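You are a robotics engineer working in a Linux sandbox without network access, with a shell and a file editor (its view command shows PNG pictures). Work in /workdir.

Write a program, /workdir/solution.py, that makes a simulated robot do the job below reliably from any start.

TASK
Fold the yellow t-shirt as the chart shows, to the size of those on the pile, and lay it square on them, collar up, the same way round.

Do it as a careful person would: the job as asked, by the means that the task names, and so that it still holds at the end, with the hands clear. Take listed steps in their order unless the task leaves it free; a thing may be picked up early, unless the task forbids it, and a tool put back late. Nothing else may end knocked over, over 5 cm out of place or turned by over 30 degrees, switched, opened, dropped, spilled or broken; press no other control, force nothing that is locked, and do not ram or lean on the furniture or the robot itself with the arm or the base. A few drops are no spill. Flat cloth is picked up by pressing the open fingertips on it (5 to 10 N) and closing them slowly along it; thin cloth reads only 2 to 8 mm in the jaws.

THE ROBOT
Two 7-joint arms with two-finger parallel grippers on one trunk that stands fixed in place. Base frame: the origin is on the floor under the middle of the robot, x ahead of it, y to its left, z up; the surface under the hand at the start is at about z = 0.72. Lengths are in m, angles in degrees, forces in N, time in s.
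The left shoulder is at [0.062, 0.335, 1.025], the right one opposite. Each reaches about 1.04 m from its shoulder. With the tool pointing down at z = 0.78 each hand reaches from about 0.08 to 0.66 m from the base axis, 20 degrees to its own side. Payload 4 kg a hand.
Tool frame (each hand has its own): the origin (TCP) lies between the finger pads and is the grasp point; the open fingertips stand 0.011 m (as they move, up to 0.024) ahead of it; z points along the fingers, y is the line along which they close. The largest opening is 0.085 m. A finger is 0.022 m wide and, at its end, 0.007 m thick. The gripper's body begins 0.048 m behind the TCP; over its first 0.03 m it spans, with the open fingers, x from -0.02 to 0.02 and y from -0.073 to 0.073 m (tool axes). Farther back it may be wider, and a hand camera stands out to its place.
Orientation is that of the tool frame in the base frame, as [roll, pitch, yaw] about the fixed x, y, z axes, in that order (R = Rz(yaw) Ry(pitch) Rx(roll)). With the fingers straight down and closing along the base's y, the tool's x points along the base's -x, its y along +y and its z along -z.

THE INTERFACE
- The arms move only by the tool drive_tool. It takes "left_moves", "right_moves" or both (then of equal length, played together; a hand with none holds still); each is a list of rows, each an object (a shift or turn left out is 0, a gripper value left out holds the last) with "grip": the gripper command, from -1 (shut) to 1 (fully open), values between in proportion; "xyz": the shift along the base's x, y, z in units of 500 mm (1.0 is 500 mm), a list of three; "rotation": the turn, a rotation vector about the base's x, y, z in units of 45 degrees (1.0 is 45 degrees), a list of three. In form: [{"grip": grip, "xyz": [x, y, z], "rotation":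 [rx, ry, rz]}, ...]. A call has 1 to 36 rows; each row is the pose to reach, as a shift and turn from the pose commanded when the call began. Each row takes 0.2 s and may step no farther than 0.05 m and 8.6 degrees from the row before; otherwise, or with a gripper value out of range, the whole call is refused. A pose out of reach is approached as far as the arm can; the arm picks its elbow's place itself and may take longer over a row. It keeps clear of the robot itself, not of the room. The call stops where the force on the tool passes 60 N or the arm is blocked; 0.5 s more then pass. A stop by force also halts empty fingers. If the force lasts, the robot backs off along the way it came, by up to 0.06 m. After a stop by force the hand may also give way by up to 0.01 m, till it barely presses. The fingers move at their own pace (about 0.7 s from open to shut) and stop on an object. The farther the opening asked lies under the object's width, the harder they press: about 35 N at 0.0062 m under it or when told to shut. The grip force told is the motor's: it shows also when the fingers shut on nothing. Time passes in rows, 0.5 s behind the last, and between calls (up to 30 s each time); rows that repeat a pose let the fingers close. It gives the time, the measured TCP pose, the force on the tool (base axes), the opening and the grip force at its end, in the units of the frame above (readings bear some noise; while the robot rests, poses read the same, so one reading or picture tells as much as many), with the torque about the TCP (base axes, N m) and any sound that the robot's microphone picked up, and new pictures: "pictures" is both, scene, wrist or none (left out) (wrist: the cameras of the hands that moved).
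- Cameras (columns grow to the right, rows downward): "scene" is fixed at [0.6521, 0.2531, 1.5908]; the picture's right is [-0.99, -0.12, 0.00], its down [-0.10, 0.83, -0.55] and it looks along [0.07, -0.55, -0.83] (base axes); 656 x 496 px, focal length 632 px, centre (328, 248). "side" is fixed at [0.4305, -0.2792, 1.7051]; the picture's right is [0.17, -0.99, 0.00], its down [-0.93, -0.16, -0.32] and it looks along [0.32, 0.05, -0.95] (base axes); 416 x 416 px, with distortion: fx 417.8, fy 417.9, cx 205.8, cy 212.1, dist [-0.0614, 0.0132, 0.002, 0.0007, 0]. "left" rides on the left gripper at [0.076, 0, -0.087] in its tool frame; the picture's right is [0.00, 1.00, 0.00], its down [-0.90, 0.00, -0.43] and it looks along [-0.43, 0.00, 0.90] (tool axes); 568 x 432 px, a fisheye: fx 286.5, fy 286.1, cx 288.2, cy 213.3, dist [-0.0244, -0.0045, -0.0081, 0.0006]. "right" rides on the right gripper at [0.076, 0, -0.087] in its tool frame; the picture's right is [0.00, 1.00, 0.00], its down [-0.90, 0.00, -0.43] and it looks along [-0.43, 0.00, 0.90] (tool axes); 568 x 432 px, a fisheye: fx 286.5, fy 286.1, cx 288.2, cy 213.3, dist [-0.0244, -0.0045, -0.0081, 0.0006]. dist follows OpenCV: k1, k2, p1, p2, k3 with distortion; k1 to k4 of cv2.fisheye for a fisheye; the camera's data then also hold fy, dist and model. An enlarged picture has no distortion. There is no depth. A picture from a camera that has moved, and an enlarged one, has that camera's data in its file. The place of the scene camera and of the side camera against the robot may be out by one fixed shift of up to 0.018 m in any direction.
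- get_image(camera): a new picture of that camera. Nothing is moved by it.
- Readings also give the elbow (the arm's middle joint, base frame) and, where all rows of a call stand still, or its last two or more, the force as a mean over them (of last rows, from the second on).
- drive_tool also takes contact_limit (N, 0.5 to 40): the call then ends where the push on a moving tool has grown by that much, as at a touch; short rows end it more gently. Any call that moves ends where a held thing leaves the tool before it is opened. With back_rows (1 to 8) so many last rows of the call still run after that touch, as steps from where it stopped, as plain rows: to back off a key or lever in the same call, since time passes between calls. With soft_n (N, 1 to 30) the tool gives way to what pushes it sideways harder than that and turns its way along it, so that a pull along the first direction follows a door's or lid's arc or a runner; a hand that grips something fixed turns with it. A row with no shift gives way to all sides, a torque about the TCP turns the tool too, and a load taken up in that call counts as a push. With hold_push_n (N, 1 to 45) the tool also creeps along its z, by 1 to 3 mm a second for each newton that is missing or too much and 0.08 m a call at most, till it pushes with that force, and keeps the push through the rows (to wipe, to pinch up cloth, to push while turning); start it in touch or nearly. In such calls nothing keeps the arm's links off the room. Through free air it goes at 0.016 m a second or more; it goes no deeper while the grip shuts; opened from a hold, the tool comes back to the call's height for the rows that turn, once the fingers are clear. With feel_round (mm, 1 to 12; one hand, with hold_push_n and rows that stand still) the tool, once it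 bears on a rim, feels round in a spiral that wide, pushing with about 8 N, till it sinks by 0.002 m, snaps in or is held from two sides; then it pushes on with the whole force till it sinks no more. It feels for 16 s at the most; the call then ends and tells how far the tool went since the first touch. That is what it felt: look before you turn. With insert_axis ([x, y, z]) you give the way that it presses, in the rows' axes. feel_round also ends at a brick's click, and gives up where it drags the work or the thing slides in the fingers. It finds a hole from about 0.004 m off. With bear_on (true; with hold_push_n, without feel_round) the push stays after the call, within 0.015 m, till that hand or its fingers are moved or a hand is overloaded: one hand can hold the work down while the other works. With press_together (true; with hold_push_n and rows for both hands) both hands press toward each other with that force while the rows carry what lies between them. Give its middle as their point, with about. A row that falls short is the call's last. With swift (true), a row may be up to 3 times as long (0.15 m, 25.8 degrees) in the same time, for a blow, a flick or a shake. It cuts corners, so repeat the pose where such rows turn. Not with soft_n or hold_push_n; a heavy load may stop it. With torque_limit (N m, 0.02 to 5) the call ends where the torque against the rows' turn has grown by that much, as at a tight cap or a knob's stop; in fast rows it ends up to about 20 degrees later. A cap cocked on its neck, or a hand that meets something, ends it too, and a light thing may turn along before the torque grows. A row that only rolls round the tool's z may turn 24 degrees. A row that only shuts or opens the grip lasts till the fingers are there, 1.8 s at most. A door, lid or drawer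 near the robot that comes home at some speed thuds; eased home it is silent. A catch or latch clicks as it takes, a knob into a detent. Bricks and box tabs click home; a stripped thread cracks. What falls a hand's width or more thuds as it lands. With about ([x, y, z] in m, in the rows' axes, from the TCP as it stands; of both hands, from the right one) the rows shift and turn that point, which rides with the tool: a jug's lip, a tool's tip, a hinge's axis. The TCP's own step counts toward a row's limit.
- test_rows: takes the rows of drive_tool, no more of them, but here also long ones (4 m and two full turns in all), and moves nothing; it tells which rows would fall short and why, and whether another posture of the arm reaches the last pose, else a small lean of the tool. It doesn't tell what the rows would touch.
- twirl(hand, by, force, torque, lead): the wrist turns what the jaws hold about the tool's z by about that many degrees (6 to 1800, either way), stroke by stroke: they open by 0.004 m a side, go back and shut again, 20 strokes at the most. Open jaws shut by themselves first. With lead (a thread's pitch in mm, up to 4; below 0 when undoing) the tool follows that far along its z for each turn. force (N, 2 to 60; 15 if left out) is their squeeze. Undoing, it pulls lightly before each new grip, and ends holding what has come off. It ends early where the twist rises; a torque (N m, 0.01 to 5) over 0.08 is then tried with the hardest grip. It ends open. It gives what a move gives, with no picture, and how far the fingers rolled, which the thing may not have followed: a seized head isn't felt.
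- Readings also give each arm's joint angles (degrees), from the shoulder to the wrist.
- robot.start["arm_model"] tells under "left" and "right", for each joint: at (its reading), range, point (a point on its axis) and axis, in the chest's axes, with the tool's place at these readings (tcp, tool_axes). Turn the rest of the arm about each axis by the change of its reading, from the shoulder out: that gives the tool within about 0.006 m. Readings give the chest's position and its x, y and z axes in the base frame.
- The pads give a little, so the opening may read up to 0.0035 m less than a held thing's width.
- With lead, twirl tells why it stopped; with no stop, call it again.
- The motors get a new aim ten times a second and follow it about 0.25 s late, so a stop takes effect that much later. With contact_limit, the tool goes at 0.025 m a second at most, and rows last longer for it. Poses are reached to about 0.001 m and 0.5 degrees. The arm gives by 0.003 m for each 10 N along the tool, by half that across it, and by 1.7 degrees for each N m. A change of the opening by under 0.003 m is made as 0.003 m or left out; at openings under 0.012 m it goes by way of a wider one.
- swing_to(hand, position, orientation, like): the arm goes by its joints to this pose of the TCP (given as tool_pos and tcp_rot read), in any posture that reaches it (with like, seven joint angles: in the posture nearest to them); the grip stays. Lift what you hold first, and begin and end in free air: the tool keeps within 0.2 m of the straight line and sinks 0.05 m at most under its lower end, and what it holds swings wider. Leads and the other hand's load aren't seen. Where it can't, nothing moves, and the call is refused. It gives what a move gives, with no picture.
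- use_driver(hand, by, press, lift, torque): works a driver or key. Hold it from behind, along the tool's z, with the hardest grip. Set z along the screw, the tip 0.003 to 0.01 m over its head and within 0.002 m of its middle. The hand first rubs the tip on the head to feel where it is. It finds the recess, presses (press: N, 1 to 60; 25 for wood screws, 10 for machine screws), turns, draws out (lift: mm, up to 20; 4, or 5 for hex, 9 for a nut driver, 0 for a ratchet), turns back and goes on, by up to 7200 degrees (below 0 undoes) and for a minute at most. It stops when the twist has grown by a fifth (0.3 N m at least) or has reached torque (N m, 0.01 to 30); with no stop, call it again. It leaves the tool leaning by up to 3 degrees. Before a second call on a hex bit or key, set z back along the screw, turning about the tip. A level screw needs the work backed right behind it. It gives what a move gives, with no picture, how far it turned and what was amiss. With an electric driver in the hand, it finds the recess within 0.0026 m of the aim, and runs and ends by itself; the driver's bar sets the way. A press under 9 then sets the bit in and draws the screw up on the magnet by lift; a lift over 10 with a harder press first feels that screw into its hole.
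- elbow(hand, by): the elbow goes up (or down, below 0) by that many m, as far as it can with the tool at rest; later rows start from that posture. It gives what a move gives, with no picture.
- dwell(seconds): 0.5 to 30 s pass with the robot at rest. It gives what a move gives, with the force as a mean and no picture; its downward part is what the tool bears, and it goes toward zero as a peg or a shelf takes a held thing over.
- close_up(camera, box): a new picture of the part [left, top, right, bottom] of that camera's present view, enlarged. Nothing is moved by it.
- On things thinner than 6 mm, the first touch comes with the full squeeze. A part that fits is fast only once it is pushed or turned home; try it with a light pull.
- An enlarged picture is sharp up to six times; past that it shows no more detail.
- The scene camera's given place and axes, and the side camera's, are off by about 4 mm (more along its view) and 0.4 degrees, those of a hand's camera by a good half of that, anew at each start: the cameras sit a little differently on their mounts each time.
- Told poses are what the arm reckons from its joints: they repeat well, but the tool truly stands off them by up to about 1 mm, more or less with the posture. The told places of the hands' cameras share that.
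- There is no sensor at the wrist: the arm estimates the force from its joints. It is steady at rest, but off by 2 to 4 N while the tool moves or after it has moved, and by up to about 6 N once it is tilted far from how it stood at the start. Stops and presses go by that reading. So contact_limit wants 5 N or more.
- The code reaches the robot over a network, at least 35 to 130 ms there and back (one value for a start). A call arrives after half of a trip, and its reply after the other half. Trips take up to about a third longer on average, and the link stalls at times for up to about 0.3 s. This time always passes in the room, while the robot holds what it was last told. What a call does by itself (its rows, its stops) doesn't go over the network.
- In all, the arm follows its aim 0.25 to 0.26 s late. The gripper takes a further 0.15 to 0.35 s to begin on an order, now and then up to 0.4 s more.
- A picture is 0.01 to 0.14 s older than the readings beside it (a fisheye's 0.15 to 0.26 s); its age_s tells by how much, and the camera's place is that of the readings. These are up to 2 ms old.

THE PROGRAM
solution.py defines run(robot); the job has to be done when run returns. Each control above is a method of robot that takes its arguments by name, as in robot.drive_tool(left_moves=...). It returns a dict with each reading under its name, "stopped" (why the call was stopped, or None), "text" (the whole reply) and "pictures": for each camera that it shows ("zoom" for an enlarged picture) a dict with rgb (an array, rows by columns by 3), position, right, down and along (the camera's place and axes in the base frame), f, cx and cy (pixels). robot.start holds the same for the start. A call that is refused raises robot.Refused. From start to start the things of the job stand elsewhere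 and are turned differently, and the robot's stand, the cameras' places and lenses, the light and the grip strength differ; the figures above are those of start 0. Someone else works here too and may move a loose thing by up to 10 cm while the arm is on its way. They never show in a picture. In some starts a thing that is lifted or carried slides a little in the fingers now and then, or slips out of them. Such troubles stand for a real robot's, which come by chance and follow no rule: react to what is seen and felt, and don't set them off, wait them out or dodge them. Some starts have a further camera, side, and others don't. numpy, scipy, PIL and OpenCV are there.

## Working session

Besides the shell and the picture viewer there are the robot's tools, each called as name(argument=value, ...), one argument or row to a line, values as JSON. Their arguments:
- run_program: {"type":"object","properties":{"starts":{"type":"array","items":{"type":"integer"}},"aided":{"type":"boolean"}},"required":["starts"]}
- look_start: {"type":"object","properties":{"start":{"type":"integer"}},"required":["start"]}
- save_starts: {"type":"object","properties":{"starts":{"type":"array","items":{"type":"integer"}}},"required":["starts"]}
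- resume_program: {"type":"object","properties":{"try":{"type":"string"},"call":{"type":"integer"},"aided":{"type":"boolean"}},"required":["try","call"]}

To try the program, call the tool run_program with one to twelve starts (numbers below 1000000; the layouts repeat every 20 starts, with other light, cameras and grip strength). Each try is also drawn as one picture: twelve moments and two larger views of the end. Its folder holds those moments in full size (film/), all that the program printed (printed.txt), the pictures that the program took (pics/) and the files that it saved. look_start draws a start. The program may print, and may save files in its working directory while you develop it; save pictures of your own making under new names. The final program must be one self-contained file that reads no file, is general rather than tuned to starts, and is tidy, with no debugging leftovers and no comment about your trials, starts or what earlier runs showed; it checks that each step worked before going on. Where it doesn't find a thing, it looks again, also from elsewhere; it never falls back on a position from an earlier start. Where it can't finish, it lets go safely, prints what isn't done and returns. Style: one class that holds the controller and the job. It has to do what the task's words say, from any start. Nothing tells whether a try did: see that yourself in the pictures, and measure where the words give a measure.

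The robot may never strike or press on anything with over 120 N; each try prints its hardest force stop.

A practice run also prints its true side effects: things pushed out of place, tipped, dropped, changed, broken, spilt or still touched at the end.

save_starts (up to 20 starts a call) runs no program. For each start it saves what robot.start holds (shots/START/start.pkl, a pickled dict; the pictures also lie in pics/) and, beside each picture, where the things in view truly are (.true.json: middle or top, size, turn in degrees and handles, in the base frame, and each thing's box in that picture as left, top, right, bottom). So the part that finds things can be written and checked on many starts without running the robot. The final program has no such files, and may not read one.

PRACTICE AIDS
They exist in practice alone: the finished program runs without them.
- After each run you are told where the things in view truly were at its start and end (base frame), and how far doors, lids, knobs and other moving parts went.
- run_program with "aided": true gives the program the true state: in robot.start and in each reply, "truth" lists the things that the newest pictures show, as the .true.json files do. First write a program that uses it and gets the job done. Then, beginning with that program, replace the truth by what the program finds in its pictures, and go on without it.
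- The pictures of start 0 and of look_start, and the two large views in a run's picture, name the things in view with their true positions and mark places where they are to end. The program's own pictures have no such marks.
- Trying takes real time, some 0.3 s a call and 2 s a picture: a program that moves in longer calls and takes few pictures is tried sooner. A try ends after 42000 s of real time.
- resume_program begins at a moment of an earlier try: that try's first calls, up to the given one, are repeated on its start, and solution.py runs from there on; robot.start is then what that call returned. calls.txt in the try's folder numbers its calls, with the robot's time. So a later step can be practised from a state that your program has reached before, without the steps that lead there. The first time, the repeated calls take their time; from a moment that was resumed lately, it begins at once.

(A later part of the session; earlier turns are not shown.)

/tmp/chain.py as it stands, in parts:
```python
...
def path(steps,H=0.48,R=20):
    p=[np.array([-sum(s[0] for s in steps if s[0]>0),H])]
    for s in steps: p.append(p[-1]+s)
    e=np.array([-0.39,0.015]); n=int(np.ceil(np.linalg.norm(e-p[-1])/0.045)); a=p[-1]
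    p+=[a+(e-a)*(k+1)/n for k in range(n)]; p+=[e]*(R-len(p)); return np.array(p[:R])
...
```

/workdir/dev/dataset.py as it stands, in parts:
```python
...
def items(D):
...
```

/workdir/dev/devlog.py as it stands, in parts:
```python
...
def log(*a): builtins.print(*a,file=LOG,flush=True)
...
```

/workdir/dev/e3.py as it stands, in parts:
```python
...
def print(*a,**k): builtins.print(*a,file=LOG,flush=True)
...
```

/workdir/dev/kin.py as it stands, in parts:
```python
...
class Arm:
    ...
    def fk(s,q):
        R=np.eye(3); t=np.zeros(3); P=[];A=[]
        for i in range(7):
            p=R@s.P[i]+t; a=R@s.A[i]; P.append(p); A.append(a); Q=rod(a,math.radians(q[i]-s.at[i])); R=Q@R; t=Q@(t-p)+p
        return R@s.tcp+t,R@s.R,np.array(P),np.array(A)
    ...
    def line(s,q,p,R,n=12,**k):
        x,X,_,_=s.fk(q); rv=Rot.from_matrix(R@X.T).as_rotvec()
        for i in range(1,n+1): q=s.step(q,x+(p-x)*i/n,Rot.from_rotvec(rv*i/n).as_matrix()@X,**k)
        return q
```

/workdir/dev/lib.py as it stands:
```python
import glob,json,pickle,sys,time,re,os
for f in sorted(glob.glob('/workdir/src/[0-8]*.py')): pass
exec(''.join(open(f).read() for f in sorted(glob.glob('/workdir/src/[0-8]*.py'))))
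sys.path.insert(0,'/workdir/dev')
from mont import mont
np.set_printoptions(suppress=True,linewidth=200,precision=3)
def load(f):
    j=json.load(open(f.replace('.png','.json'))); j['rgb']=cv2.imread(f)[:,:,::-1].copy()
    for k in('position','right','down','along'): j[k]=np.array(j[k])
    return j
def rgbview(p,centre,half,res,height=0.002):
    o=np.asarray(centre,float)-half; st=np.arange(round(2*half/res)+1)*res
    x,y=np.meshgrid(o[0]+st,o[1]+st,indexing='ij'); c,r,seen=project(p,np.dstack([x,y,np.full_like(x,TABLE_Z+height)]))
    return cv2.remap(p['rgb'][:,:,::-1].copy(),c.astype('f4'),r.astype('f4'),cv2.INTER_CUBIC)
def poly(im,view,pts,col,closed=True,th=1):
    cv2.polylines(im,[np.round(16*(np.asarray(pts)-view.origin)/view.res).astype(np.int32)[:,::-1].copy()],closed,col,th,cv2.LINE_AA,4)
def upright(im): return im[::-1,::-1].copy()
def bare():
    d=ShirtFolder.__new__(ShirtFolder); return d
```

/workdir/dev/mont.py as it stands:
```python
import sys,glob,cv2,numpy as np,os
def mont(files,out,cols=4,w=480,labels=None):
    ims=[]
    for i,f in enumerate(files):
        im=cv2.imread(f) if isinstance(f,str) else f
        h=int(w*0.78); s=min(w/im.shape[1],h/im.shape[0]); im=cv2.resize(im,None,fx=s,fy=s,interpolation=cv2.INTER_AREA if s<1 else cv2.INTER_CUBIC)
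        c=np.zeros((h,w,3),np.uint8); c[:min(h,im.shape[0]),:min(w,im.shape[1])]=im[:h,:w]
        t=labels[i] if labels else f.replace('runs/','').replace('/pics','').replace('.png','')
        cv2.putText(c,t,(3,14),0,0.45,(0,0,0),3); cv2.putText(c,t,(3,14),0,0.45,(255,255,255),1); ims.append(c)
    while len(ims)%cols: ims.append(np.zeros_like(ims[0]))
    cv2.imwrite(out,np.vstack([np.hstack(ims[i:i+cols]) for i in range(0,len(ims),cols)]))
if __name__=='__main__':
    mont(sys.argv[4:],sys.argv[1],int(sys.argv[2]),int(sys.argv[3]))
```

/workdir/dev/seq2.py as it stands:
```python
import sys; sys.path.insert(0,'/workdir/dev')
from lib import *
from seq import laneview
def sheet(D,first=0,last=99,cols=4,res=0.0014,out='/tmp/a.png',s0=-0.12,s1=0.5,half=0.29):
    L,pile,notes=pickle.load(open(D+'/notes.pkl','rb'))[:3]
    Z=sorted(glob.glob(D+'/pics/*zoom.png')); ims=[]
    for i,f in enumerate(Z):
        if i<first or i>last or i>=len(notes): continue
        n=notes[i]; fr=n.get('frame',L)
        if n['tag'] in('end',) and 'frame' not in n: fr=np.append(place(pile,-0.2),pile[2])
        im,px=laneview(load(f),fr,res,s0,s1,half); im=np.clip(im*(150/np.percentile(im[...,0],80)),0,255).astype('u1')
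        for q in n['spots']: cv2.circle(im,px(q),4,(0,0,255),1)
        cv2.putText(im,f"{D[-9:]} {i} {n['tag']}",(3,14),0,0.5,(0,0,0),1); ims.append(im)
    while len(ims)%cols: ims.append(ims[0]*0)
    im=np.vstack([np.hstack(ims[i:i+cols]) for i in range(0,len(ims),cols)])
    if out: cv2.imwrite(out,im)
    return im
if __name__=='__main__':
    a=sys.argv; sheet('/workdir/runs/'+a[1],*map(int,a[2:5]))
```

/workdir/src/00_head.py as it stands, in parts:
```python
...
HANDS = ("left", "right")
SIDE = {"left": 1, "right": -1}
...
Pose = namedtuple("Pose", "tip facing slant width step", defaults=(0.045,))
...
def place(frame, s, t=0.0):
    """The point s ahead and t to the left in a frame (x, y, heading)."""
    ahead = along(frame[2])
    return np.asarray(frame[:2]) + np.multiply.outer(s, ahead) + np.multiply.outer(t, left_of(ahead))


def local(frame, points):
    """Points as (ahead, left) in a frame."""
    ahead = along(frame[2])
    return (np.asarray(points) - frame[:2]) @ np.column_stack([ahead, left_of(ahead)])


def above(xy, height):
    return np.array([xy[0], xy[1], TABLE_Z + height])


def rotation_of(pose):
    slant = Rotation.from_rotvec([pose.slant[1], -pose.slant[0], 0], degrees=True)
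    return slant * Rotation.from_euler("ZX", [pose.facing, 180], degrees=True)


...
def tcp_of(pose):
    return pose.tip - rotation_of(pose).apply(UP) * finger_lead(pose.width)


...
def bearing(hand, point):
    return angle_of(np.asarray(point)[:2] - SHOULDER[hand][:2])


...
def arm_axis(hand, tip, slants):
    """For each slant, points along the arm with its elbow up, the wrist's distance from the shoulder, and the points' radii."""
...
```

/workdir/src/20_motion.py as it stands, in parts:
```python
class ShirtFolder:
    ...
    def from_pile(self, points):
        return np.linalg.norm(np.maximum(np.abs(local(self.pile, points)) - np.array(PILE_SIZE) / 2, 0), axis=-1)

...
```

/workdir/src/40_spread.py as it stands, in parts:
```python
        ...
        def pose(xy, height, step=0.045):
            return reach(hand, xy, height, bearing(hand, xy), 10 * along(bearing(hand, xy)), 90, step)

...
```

View /tmp/a.png

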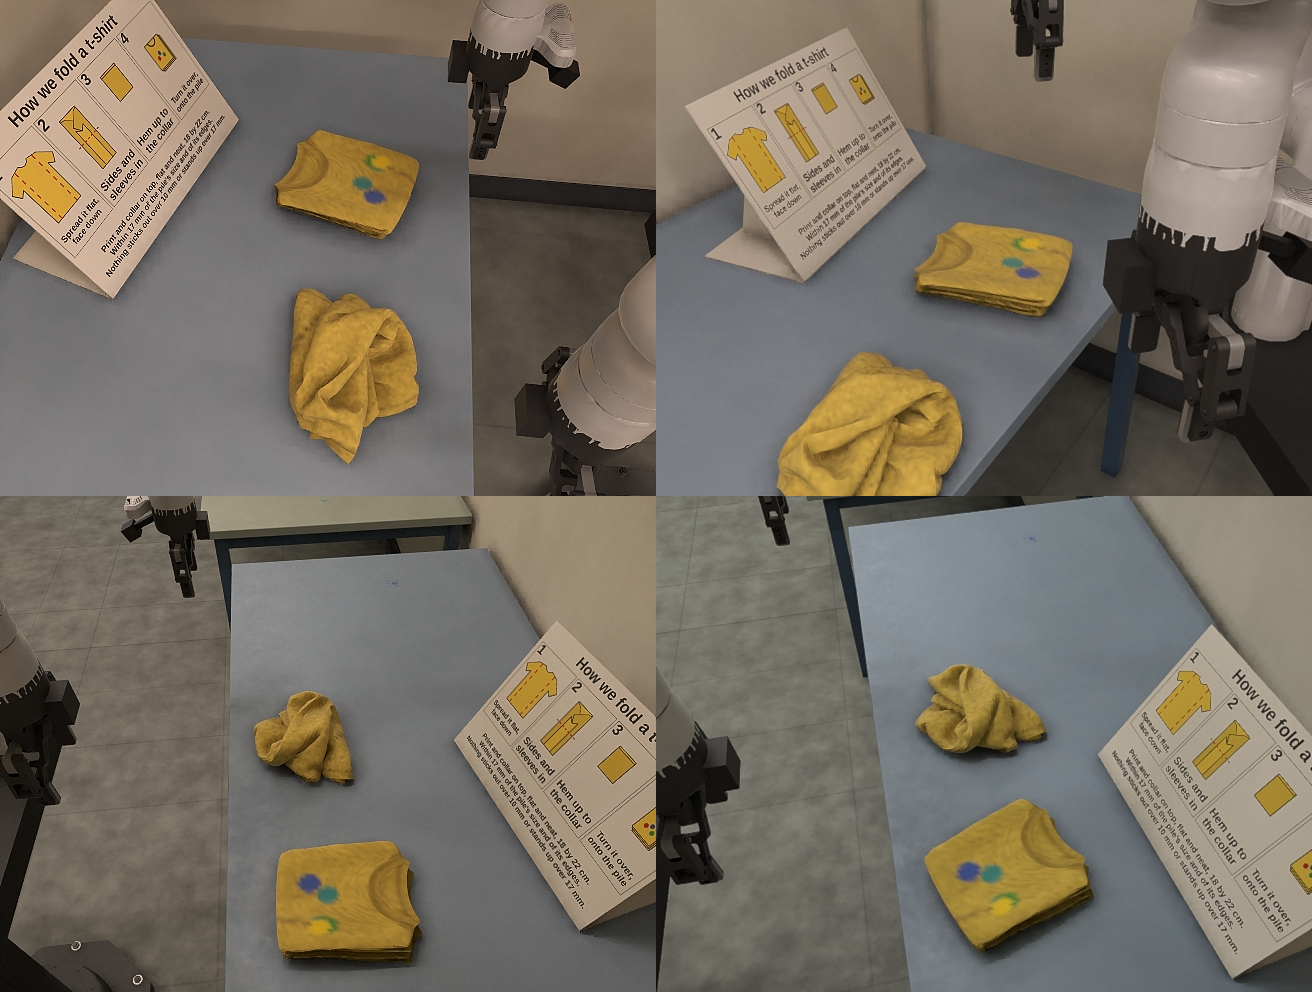

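```bash
cd /workdir; cat > dev/edgekin.py <<'E'
import sys; sys.path.insert(0,'/workdir/dev')
from lib import *
from kin import *
A={h:Arm(h) for h in HANDS}; print(A['left'].rng.tolist())
def geo(n):
    l=[x for x in open(f'/tmp/x_start{n}/log.txt') if x.startswith('PILE ')][0]; v=[np.array(eval(x)) for x in re.findall(r'\(.*?\)',l)]; return v[:3]
def ik(h,pose):
    like=np.array([-SIDE[h]*bearing(h,pose.tip),15,0,85,0,55,0.]); q=A[h].line(like,tcp_of(pose),rotation_of(pose).as_matrix(),n=20,it=8)
    return q,np.linalg.norm(A[h].fk(q)[0]-tcp_of(pose))
if __name__=='__main__':
  for n in (0,1,2,3,6,14,19):
    pile,edge,lane=geo(n); d=bare(); d.pile=pile
    print('==',n,pile,edge)
    for off in np.arange(-0.1,0.45,0.1):
        c=place(edge,0,local(edge,np.zeros(2))[1]+off+(0.25 if edge[2]<-20 else 0))
        out=[]
        for th in (35,50):
            poses={h:Pose(above(place((*c,edge[2]),0,SIDE[h]*0.058),0.012),edge[2]-90,place((0,0,edge[2]),th,-SIDE[h]*18),0.0) for h in HANDS}
            out.append(' '.join('%.2f'%arm_axis(h,p.tip,p.slant[None])[1][0] for h,p in poses.items()))
        print(c,'pile %.2f'%d.from_pile(place((*c,edge[2]),0.05)),out,[ik(h,p)[0].round() for h,p in poses.items()])
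E
python3 dev/edgekin.py
```

```text
[[-175.0, 175.0], [-126.0, 126.0], [-175.0, 175.0], [2.0, 145.0], [-175.0, 175.0], [-117.0, 117.0], [-175.0, 175.0]]
== 0 [  0.698  -0.447 -13.633] [ 0.489 -0.196  0.347]
[ 0.488 -0.097] pile 0.24 ['0.37 0.26', '0.34 0.22'] [array([101.,  83.,  64., 128.,  17., -42., -22.]), array([ -15.,   92.,  -53.,  145.,  -11., -101.,  -51.])]
[0.488 0.003] pile 0.34 ['0.30 0.30', '0.27 0.27'] [array([ 88.,  83.,  58., 142.,   9., -65.,  -6.]), array([ 13.,  76., -43., 139., -27., -93., -78.])]
[0.487 0.103] pile 0.44 ['0.25 0.37', '0.21 0.35'] [array([ 58.,  80.,  43., 145.,   7., -93.,  21.]), array([ 37.,  64., -28., 125., -40., -72., -91.])]
[0.487 0.203] pile 0.54 ['0.24 0.45', '0.20 0.43'] [array([  11.,   74.,   23.,  145.,   25., -104.,   67.]), array([ 59.,  60.,  -9., 110., -53., -52., -93.])]
[0.486 0.303] pile 0.64 ['0.27 0.53', '0.23 0.52'] [array([-38.,  66.,  -4., 145.,  41., -73., 101.]), array([ 78.,  64.,  14.,  91., -75., -30., -83.])]
[0.485 0.403] pile 0.74 ['0.33 0.63', '0.30 0.62'] [array([-77.,  68., -33., 135.,  45., -33., 114.]), array([ 103.,   94.,   81.,   69.,  -68.,   30., -138.])]
== 1 [  0.398  -0.535 -27.561] [  0.427  -0.246 -44.606]
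[ 0.445 -0.228] pile 0.18 ['0.48 0.19', '0.43 0.22'] [array([ 49.,  59.,  11., 111.,  30., -48.,  54.]), array([  56.,   68.,   -3.,  145.,  -63.,  -67., -150.])]
[ 0.515 -0.157] pile 0.28 ['0.50 0.29', '0.44 0.31'] [array([ 22.,  60.,  -9., 107.,  41., -39.,  67.]), array([  73.,   62.,   25.,  133.,  -65.,  -35., -135.])]
[ 0.585 -0.086] pile 0.38 ['0.53 0.39', '0.48 0.41'] [array([ -5.,  68., -34.,  99.,  53., -18.,  79.]), array([ 84.,  70.,  47., 116., -99., -10., -99.])]
[ 0.655 -0.014] pile 0.47 ['0.58 0.49', '0.53 0.51'] [array([-24.,  83., -60.,  87.,  50.,   9., 104.]), array([  91.,   93.,   79.,   96.,  -65.,   31., -147.])]
[0.726 0.057] pile 0.57 ['0.64 0.59', '0.60 0.60'] [array([-28.,  90., -69.,  70.,  38.,  27., 126.]), array([  81.,   96.,   86.,   72.,  -55.,   43., -163.])]
[0.796 0.128] pile 0.66 ['0.71 0.69', '0.67 0.70'] [array([-25.,  93., -72.,  47.,  28.,  44., 143.]), array([  66.,   98.,   95.,   37.,  -50.,   60., -175.])]
== 2 [ 0.725 -0.042 -2.349] [0.527 0.247 0.116]
[ 0.528 -0.099] pile 0.03 ['0.39 0.29', '0.37 0.25'] [array([ 94.,  80.,  61., 124.,  16., -41., -15.]), array([-21.,  88., -55., 142., -12., -90., -47.])]
[0.527 0.001] pile 0.03 ['0.33 0.33', '0.30 0.30'] [array([ 80.,  78.,  55., 137.,   9., -62.,   2.]), array([  6.,  75., -45., 134., -25., -85., -71.])]
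[0.527 0.101] pile 0.06 ['0.29 0.39', '0.25 0.37'] [array([ 53.,  74.,  42., 145.,  11., -85.,  26.]), array([ 30.,  65., -31., 121., -37., -70., -84.])]
[0.527 0.201] pile 0.15 ['0.28 0.47', '0.24 0.45'] [array([ 13.,  68.,  23., 145.,  25., -91.,  62.]), array([ 51.,  61., -13., 106., -50., -51., -88.])]
[0.527 0.301] pile 0.25 ['0.31 0.55', '0.26 0.54'] [array([-31.,  63.,  -3., 141.,  39., -69.,  91.]), array([ 72.,  64.,  11.,  88., -73., -30., -80.])]
[0.527 0.401] pile 0.35 ['0.36 0.64', '0.32 0.63'] [array([-69.,  66., -30., 130.,  46., -35., 105.]), array([  98.,   93.,   80.,   65.,  -68.,   29., -136.])]
== 3 [  0.518  -0.565 -40.032] [  0.509  -0.296 -44.675]
[ 0.511 -0.294] pile 0.11 ['0.57 0.22', '0.52 0.22'] [array([ 43.,  63.,   1.,  92.,  37., -31.,  51.]), array([   8.,   76.,  -31.,  145.,  -50., -102., -119.])]
[ 0.581 -0.223] pile 0.20 ['0.59 0.31', '0.53 0.31'] [array([ 19.,  66., -20.,  88.,  48., -21.,  62.]), array([  33.,   60.,   -4.,  132.,  -55.,  -63., -119.])]
[ 0.651 -0.152] pile 0.30 ['0.62 0.40', '0.56 0.41'] [array([ -3.,  78., -49.,  80.,  55.,   0.,  82.]), array([  50.,   59.,   15.,  115.,  -68.,  -39., -108.])]
[ 0.722 -0.081] pile 0.40 ['0.66 0.50', '0.61 0.50'] [array([-13.,  88., -65.,  68.,  45.,  19., 110.]), array([  63.,   68.,   37.,   96., -109.,  -18.,  -74.])]
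[ 0.792 -0.01 ] pile 0.50 ['0.71 0.60', '0.67 0.60'] [array([-14.,  93., -72.,  49.,  34.,  35., 130.]), array([  72.,   96.,   85.,   72.,  -61.,   37., -152.])]
[0.862 0.061] pile 0.60 ['0.78 0.70', '0.73 0.70'] [array([ -3.,  98., -74.,   5.,  22.,  62., 150.]), array([  58.,   97.,   91.,   37.,  -48.,   53., -174.])]
== 6 [ 0.666 -0.3   21.083] [ 0.481 -0.036  0.162]
[ 0.481 -0.099] pile 0.14 ['0.36 0.25', '0.34 0.21'] [array([103.,  83.,  64., 129.,  17., -41., -24.]), array([ -14.,   93.,  -52.,  145.,  -10., -104.,  -52.])]
[0.481 0.001] pile 0.24 ['0.29 0.29', '0.26 0.27'] [array([ 89.,  84.,  58., 142.,   9., -65.,  -8.]), array([ 14.,  76., -43., 140., -28., -94., -80.])]
[0.481 0.101] pile 0.33 ['0.25 0.36', '0.21 0.34'] [array([ 59.,  81.,  43., 145.,   6., -94.,  20.]), array([ 39.,  64., -27., 126., -41., -73., -93.])]
[0.48  0.201] pile 0.42 ['0.24 0.44', '0.19 0.43'] [array([  12.,   76.,   23.,  145.,   25., -106.,   67.]), array([ 60.,  60.,  -9., 110., -53., -52., -94.])]
[0.48  0.301] pile 0.52 ['0.27 0.53', '0.23 0.52'] [array([-39.,  67.,  -4., 145.,  41., -74., 102.]), array([ 80.,  64.,  15.,  92., -76., -30., -84.])]
[0.48  0.401] pile 0.61 ['0.32 0.62', '0.29 0.61'] [array([-78.,  68., -33., 135.,  44., -33., 115.]), array([ 103.,   94.,   81.,   69.,  -68.,   30., -138.])]
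== 14 [  0.697   0.067 -31.291] [ 0.474  0.288 -0.188]
[ 0.473 -0.102] pile 0.14 ['0.36 0.24', '0.34 0.20'] [array([104.,  84.,  64., 129.,  18., -41., -25.]), array([ -13.,   94.,  -52.,  145.,  -10., -107.,  -53.])]
[ 0.473 -0.002] pile 0.05 ['0.29 0.29', '0.26 0.26'] [array([ 91.,  84.,  59., 143.,   9., -65.,  -9.]), array([ 16.,  76., -42., 141., -29., -96., -82.])]
[0.473 0.098] pile 0.05 ['0.24 0.36', '0.20 0.34'] [array([ 60.,  82.,  43., 145.,   5., -95.,  19.]), array([ 40.,  63., -26., 127., -42., -73., -95.])]
[0.474 0.198] pile 0.10 ['0.23 0.44', '0.19 0.42'] [array([  12.,   77.,   23.,  145.,   25., -109.,   68.]), array([ 62.,  60.,  -7., 111., -54., -52., -95.])]
[0.474 0.298] pile 0.15 ['0.26 0.53', '0.22 0.52'] [array([-40.,  68.,  -4., 145.,  41., -75., 104.]), array([ 81.,  64.,  16.,  93., -76., -30., -85.])]
[0.474 0.398] pile 0.23 ['0.32 0.62', '0.29 0.61'] [array([-79.,  69., -33., 136.,  44., -33., 117.]), array([ 104.,   94.,   81.,   70.,  -68.,   30., -138.])]
== 19 [ 0.622 -0.155  3.626] [0.484 0.292 0.085]
[ 0.485 -0.099] pile 0.00 ['0.36 0.25', '0.34 0.21'] [array([102.,  83.,  64., 128.,  17., -41., -23.]), array([ -15.,   92.,  -53.,  145.,  -11., -103.,  -51.])]
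[0.484 0.001] pile 0.07 ['0.30 0.30', '0.27 0.27'] [array([ 89.,  83.,  58., 142.,   9., -65.,  -7.]), array([ 13.,  76., -43., 139., -27., -94., -79.])]
[0.484 0.101] pile 0.17 ['0.25 0.37', '0.21 0.34'] [array([ 58.,  80.,  43., 145.,   6., -93.,  21.]), array([ 38.,  64., -27., 126., -40., -73., -92.])]
[0.484 0.201] pile 0.27 ['0.24 0.45', '0.20 0.43'] [array([  12.,   75.,   23.,  145.,   25., -105.,   67.]), array([ 59.,  60.,  -9., 110., -53., -52., -93.])]
[0.484 0.301] pile 0.37 ['0.27 0.53', '0.23 0.52'] [array([-38.,  67.,  -4., 145.,  41., -74., 101.]), array([ 79.,  64.,  14.,  92., -75., -30., -84.])]
[0.484 0.401] pile 0.47 ['0.33 0.62', '0.29 0.61'] [array([-77.,  68., -33., 135.,  45., -33., 114.]), array([ 103.,   94.,   81.,   69.,  -68.,   30., -138.])]
```

```bash
cd /workdir; cat > dev/ends2.py <<'E'
import sys; sys.path.insert(0,'/workdir/dev')
from seq2 import *
ims=[]
for D in sorted(glob.glob('/workdir/runs/01[345]_start*')):
    try: notes=pickle.load(open(D+'/notes.pkl','rb'))[2]
    except Exception: continue
    tags=[x['tag'] for x in notes]; Z=sorted(glob.glob(D+'/pics/*zoom.png'))
    if 'end' not in tags: continue
    e=tags.index('end'); a,b=[cv2.imread(Z[k]) for k in(e-1,e)]; h=a.shape[0]
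    a=cv2.resize(a[h//4:h*17//20,h//5:h*4//5],(260,260)); b=cv2.resize(b,(260,260)); cv2.putText(a,D[-11:],(3,16),0,0.5,(0,0,255),2); ims.append(np.vstack([a,b]))
while len(ims)%7: ims.append(ims[0]*0)
cv2.imwrite('/tmp/a.png',np.vstack([np.hstack(ims[i:i+7]) for i in range(0,len(ims),7)]))
E
python3 dev/ends2.py
```

```text
(no output)
```

View /tmp/a.png

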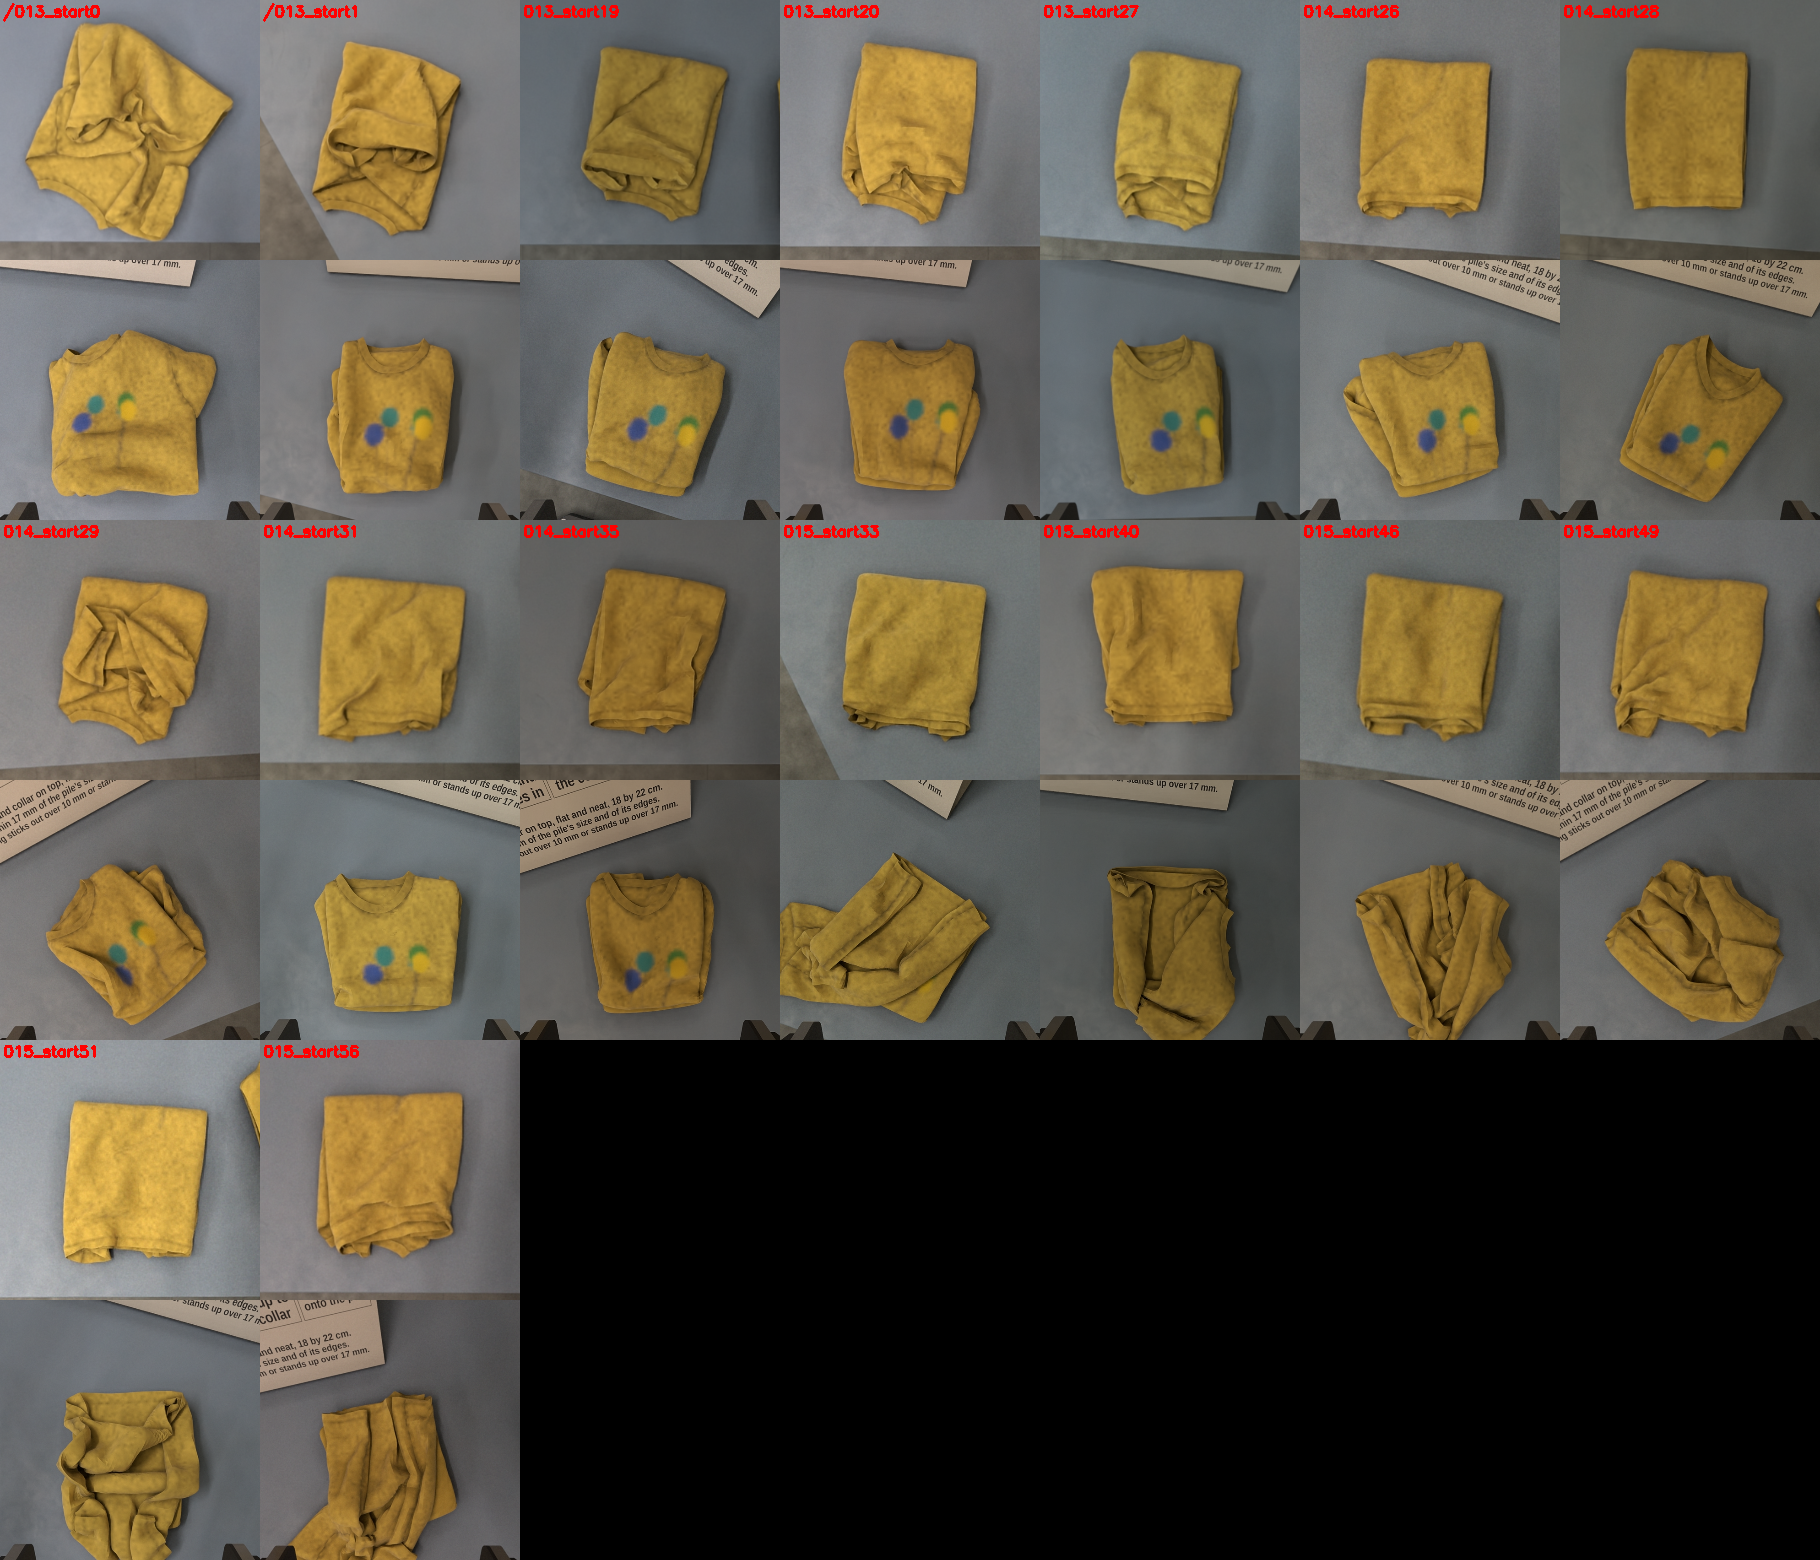

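```bash
cd /workdir; diff <(sed -n '/def arch/,/def carry_over/p;/def end_grips/,/def check_packet/p' old/src15/50_fold.py) <(sed -n '/def arch/,/def carry_over/p;/def end_grips/,/def check_packet/p' src/50_fold.py); echo ======; sed -n '/def hem_grips/,/def check_packet/p;/def fold_hem/,/def check_packet/p' old/src14b/50_fold.py | head -70; echo =====; sed -n '/def plan_transfer/,/def see_stack/p' old/src14b/50_fold.py; grep -n "DROP =\|^STROKE" old/src1[45]*/00_head.py
```

```text
1c1
<     def arch(self, starts, goals, lies, lean=0):
---
>     def arch(self, starts, goals, lies):
5c5
<         last = reach_together({hand: (goals[hand], lies[hand], start.facing, start.slant - lean * unit(ways[hand])) for hand, start in starts.items()})
---
>         last = reach_together({hand: (goals[hand], lies[hand], start.facing, start.slant) for hand, start in starts.items()})
16,19c16,25
<     def end_grips(self, frame, spots, far, thick, width):
<         """Pinches across the near end of the folded shirt, with the hands leaning apart and the far one's camera on top."""
<         return self.straddles({hand: (spots[hand], frame[2] + 180, frame[2] - SIDE[far] * 90, 26 if hand == far else -14) for hand in HANDS},
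<                               thick=thick, width=width, turns=24)
---
>     def end_grips(self, frame, outline, s, far, thick):
>         """Pinches at this station across the folded shirt's near end, with the hands leaning apart and the far one's camera on top."""
>         width = min(WIDE, s - min(end_of(outline, t, -1) for t in np.linspace(-0.08, 0.08, 9)) + 0.018)
> 
>         def grips(inset):
>             spots = {hand: place(frame, s, side * (outermost(outline, s + 0.01, side) - inset)) for hand, side in SIDE.items()}
>             return self.straddles({hand: (spots[hand], frame[2] + 180, frame[2] - SIDE[far] * 90, 26 if hand == far else -14) for hand in HANDS},
>                                   thick=thick, width=width, turns=24)
> 
>         return first_possible(grips, (0.019, 0.028))
36,38c42,44
<         spots = self.near_corners(frame, outline, bite)
<         grips = self.end_grips(frame, spots, far_first(spots)[0], 0.004, bite + 0.022)
<         held = local(frame, [grips[hand][1].tip[:2] for hand in HANDS])
---
>         s = max(end_of(outline, t, -1) for t in (-0.065, 0.065)) + bite
>         far = far_first({hand: place(frame, s, side * CREASE) for hand, side in SIDE.items()})[0]
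>         grips = self.end_grips(frame, outline, s, far, 0.004)
41,42c47,48
<             poses = reach_together({hand: (place(frame, held[:, 0].mean() - share * pull, t), 0.02, grips[hand][1].facing, grips[hand][1].slant)
<                                     for hand, t in zip(HANDS, held[:, 1])}, step=0.025)
---
>             back = share * pull * along(frame[2])
>             poses = reach_together({hand: (shut.tip[:2] - back, 0.02, shut.facing, shut.slant) for hand, (_, shut) in grips.items()}, step=0.025)
46,48c52,56
<             heading = angle_of(collar - (starts["left"].tip + starts["right"].tip)[:2] / 2)
<             crease = np.append(collar - 0.226 * along(heading), heading + 90)
<             return self.arch(starts, {hand: mirrored(crease, starts[hand].tip[:2]) for hand in HANDS}, dict.fromkeys(HANDS, 0.02))
---
>             left, right = (starts[hand].tip[:2] for hand in HANDS)
>             length = collar - (left + right) / 2
>             goals = {hand: place((*collar, angle_of(length)), np.linalg.norm(length) - 2 * HEM_CREASE, side * np.linalg.norm(left - right) / 2)
>                      for hand, side in SIDE.items()}
>             return self.arch(starts, goals, dict.fromkeys(HANDS, 0.02))
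======
    def fold_hem(self, frame, shirt, bite, pull=0.17):
        """Draw the strip a little toward the robot by its hem, and lay the hem up to the collar."""
        outline = local(frame, shirt.points)
        top = outline[np.abs(outline[:, 1]) < 0.06, 0].max() - pull
        across = {hand: side * 0.06 for hand, side in SIDE.items()}
        held = {hand: end_of(outline, t, -1) + bite for hand, t in across.items()}
        self.take_end(frame, {hand: place(frame, held[hand], across[hand]) for hand in HANDS}, frame[2] + 180, 0.004, 0.045)
        drawn = {hand: place(frame, np.mean(list(held.values())) - pull, across[hand]) for hand in HANDS}
        starts = reach_together({hand: (drawn[hand], 0.02, self.aim[hand].facing, self.aim[hand].slant) for hand in HANDS}, step=0.025)

        def ways(collar):
            heading = angle_of(collar - (drawn["left"] + drawn["right"]) / 2)
            crease = np.append(collar - (PILE_SIZE[0] - 0.006) * along(heading), heading + 90)
            return self.arch(starts, {hand: mirrored(crease, drawn[hand]) for hand in HANDS}, dict.fromkeys(HANDS, 0.024))

        self.go({hand: [starts[hand], *path[:len(path) // 2]] for hand, path in ways(place(frame, top))[0].items()})
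        paths, releases = ways(self.collar_end(frame, top))
        self.carry_over({hand: path[len(path) // 2:] for hand, path in paths.items()}, releases)

    @staticmethod
    def check_packet(packet, shirt):
=====
old/src15/00_head.py:61:STROKE = ((0.002, 0, 0.028), (0.004, 0, 0.028), (0.006, 0, 0.028), (0.02, 0.001, 0.028), (0.04, 0.004, 0.028), (0.045, 0.04, 0.028))
old/src15/00_head.py:62:DROP = ((0.002, 0, 0.02), (0.004, 0, 0.02), (0.007, 0, 0.02), (0.016, 0.002, 0.036), (0.024, 0.008, 0.05), (0.028, 0.045, 0.05))
```

```bash
cd /workdir; python3 - <<'E'
import glob,cv2,numpy as np
rows=[]
for n in (22,25,32,63):
    P=sorted(glob.glob(f'runs/016_start{n}/pics/*.png')); S=[i for i,f in enumerate(P) if 'scene' in f and '000_' not in f]; i=S[0]
    Z=[f for f in P[i:] if 'zoom' in f][0]; z=cv2.imread(Z); h=z.shape[0]
    rows.append(np.hstack([cv2.imread(P[i-2]),cv2.imread(P[i-1]),cv2.resize(z[int(h*.3):int(h*.85),int(h*.22):int(h*.77)],(432,432))]))
cv2.imwrite('/tmp/a.png',np.vstack(rows))
E
```

```text
(no output)
```

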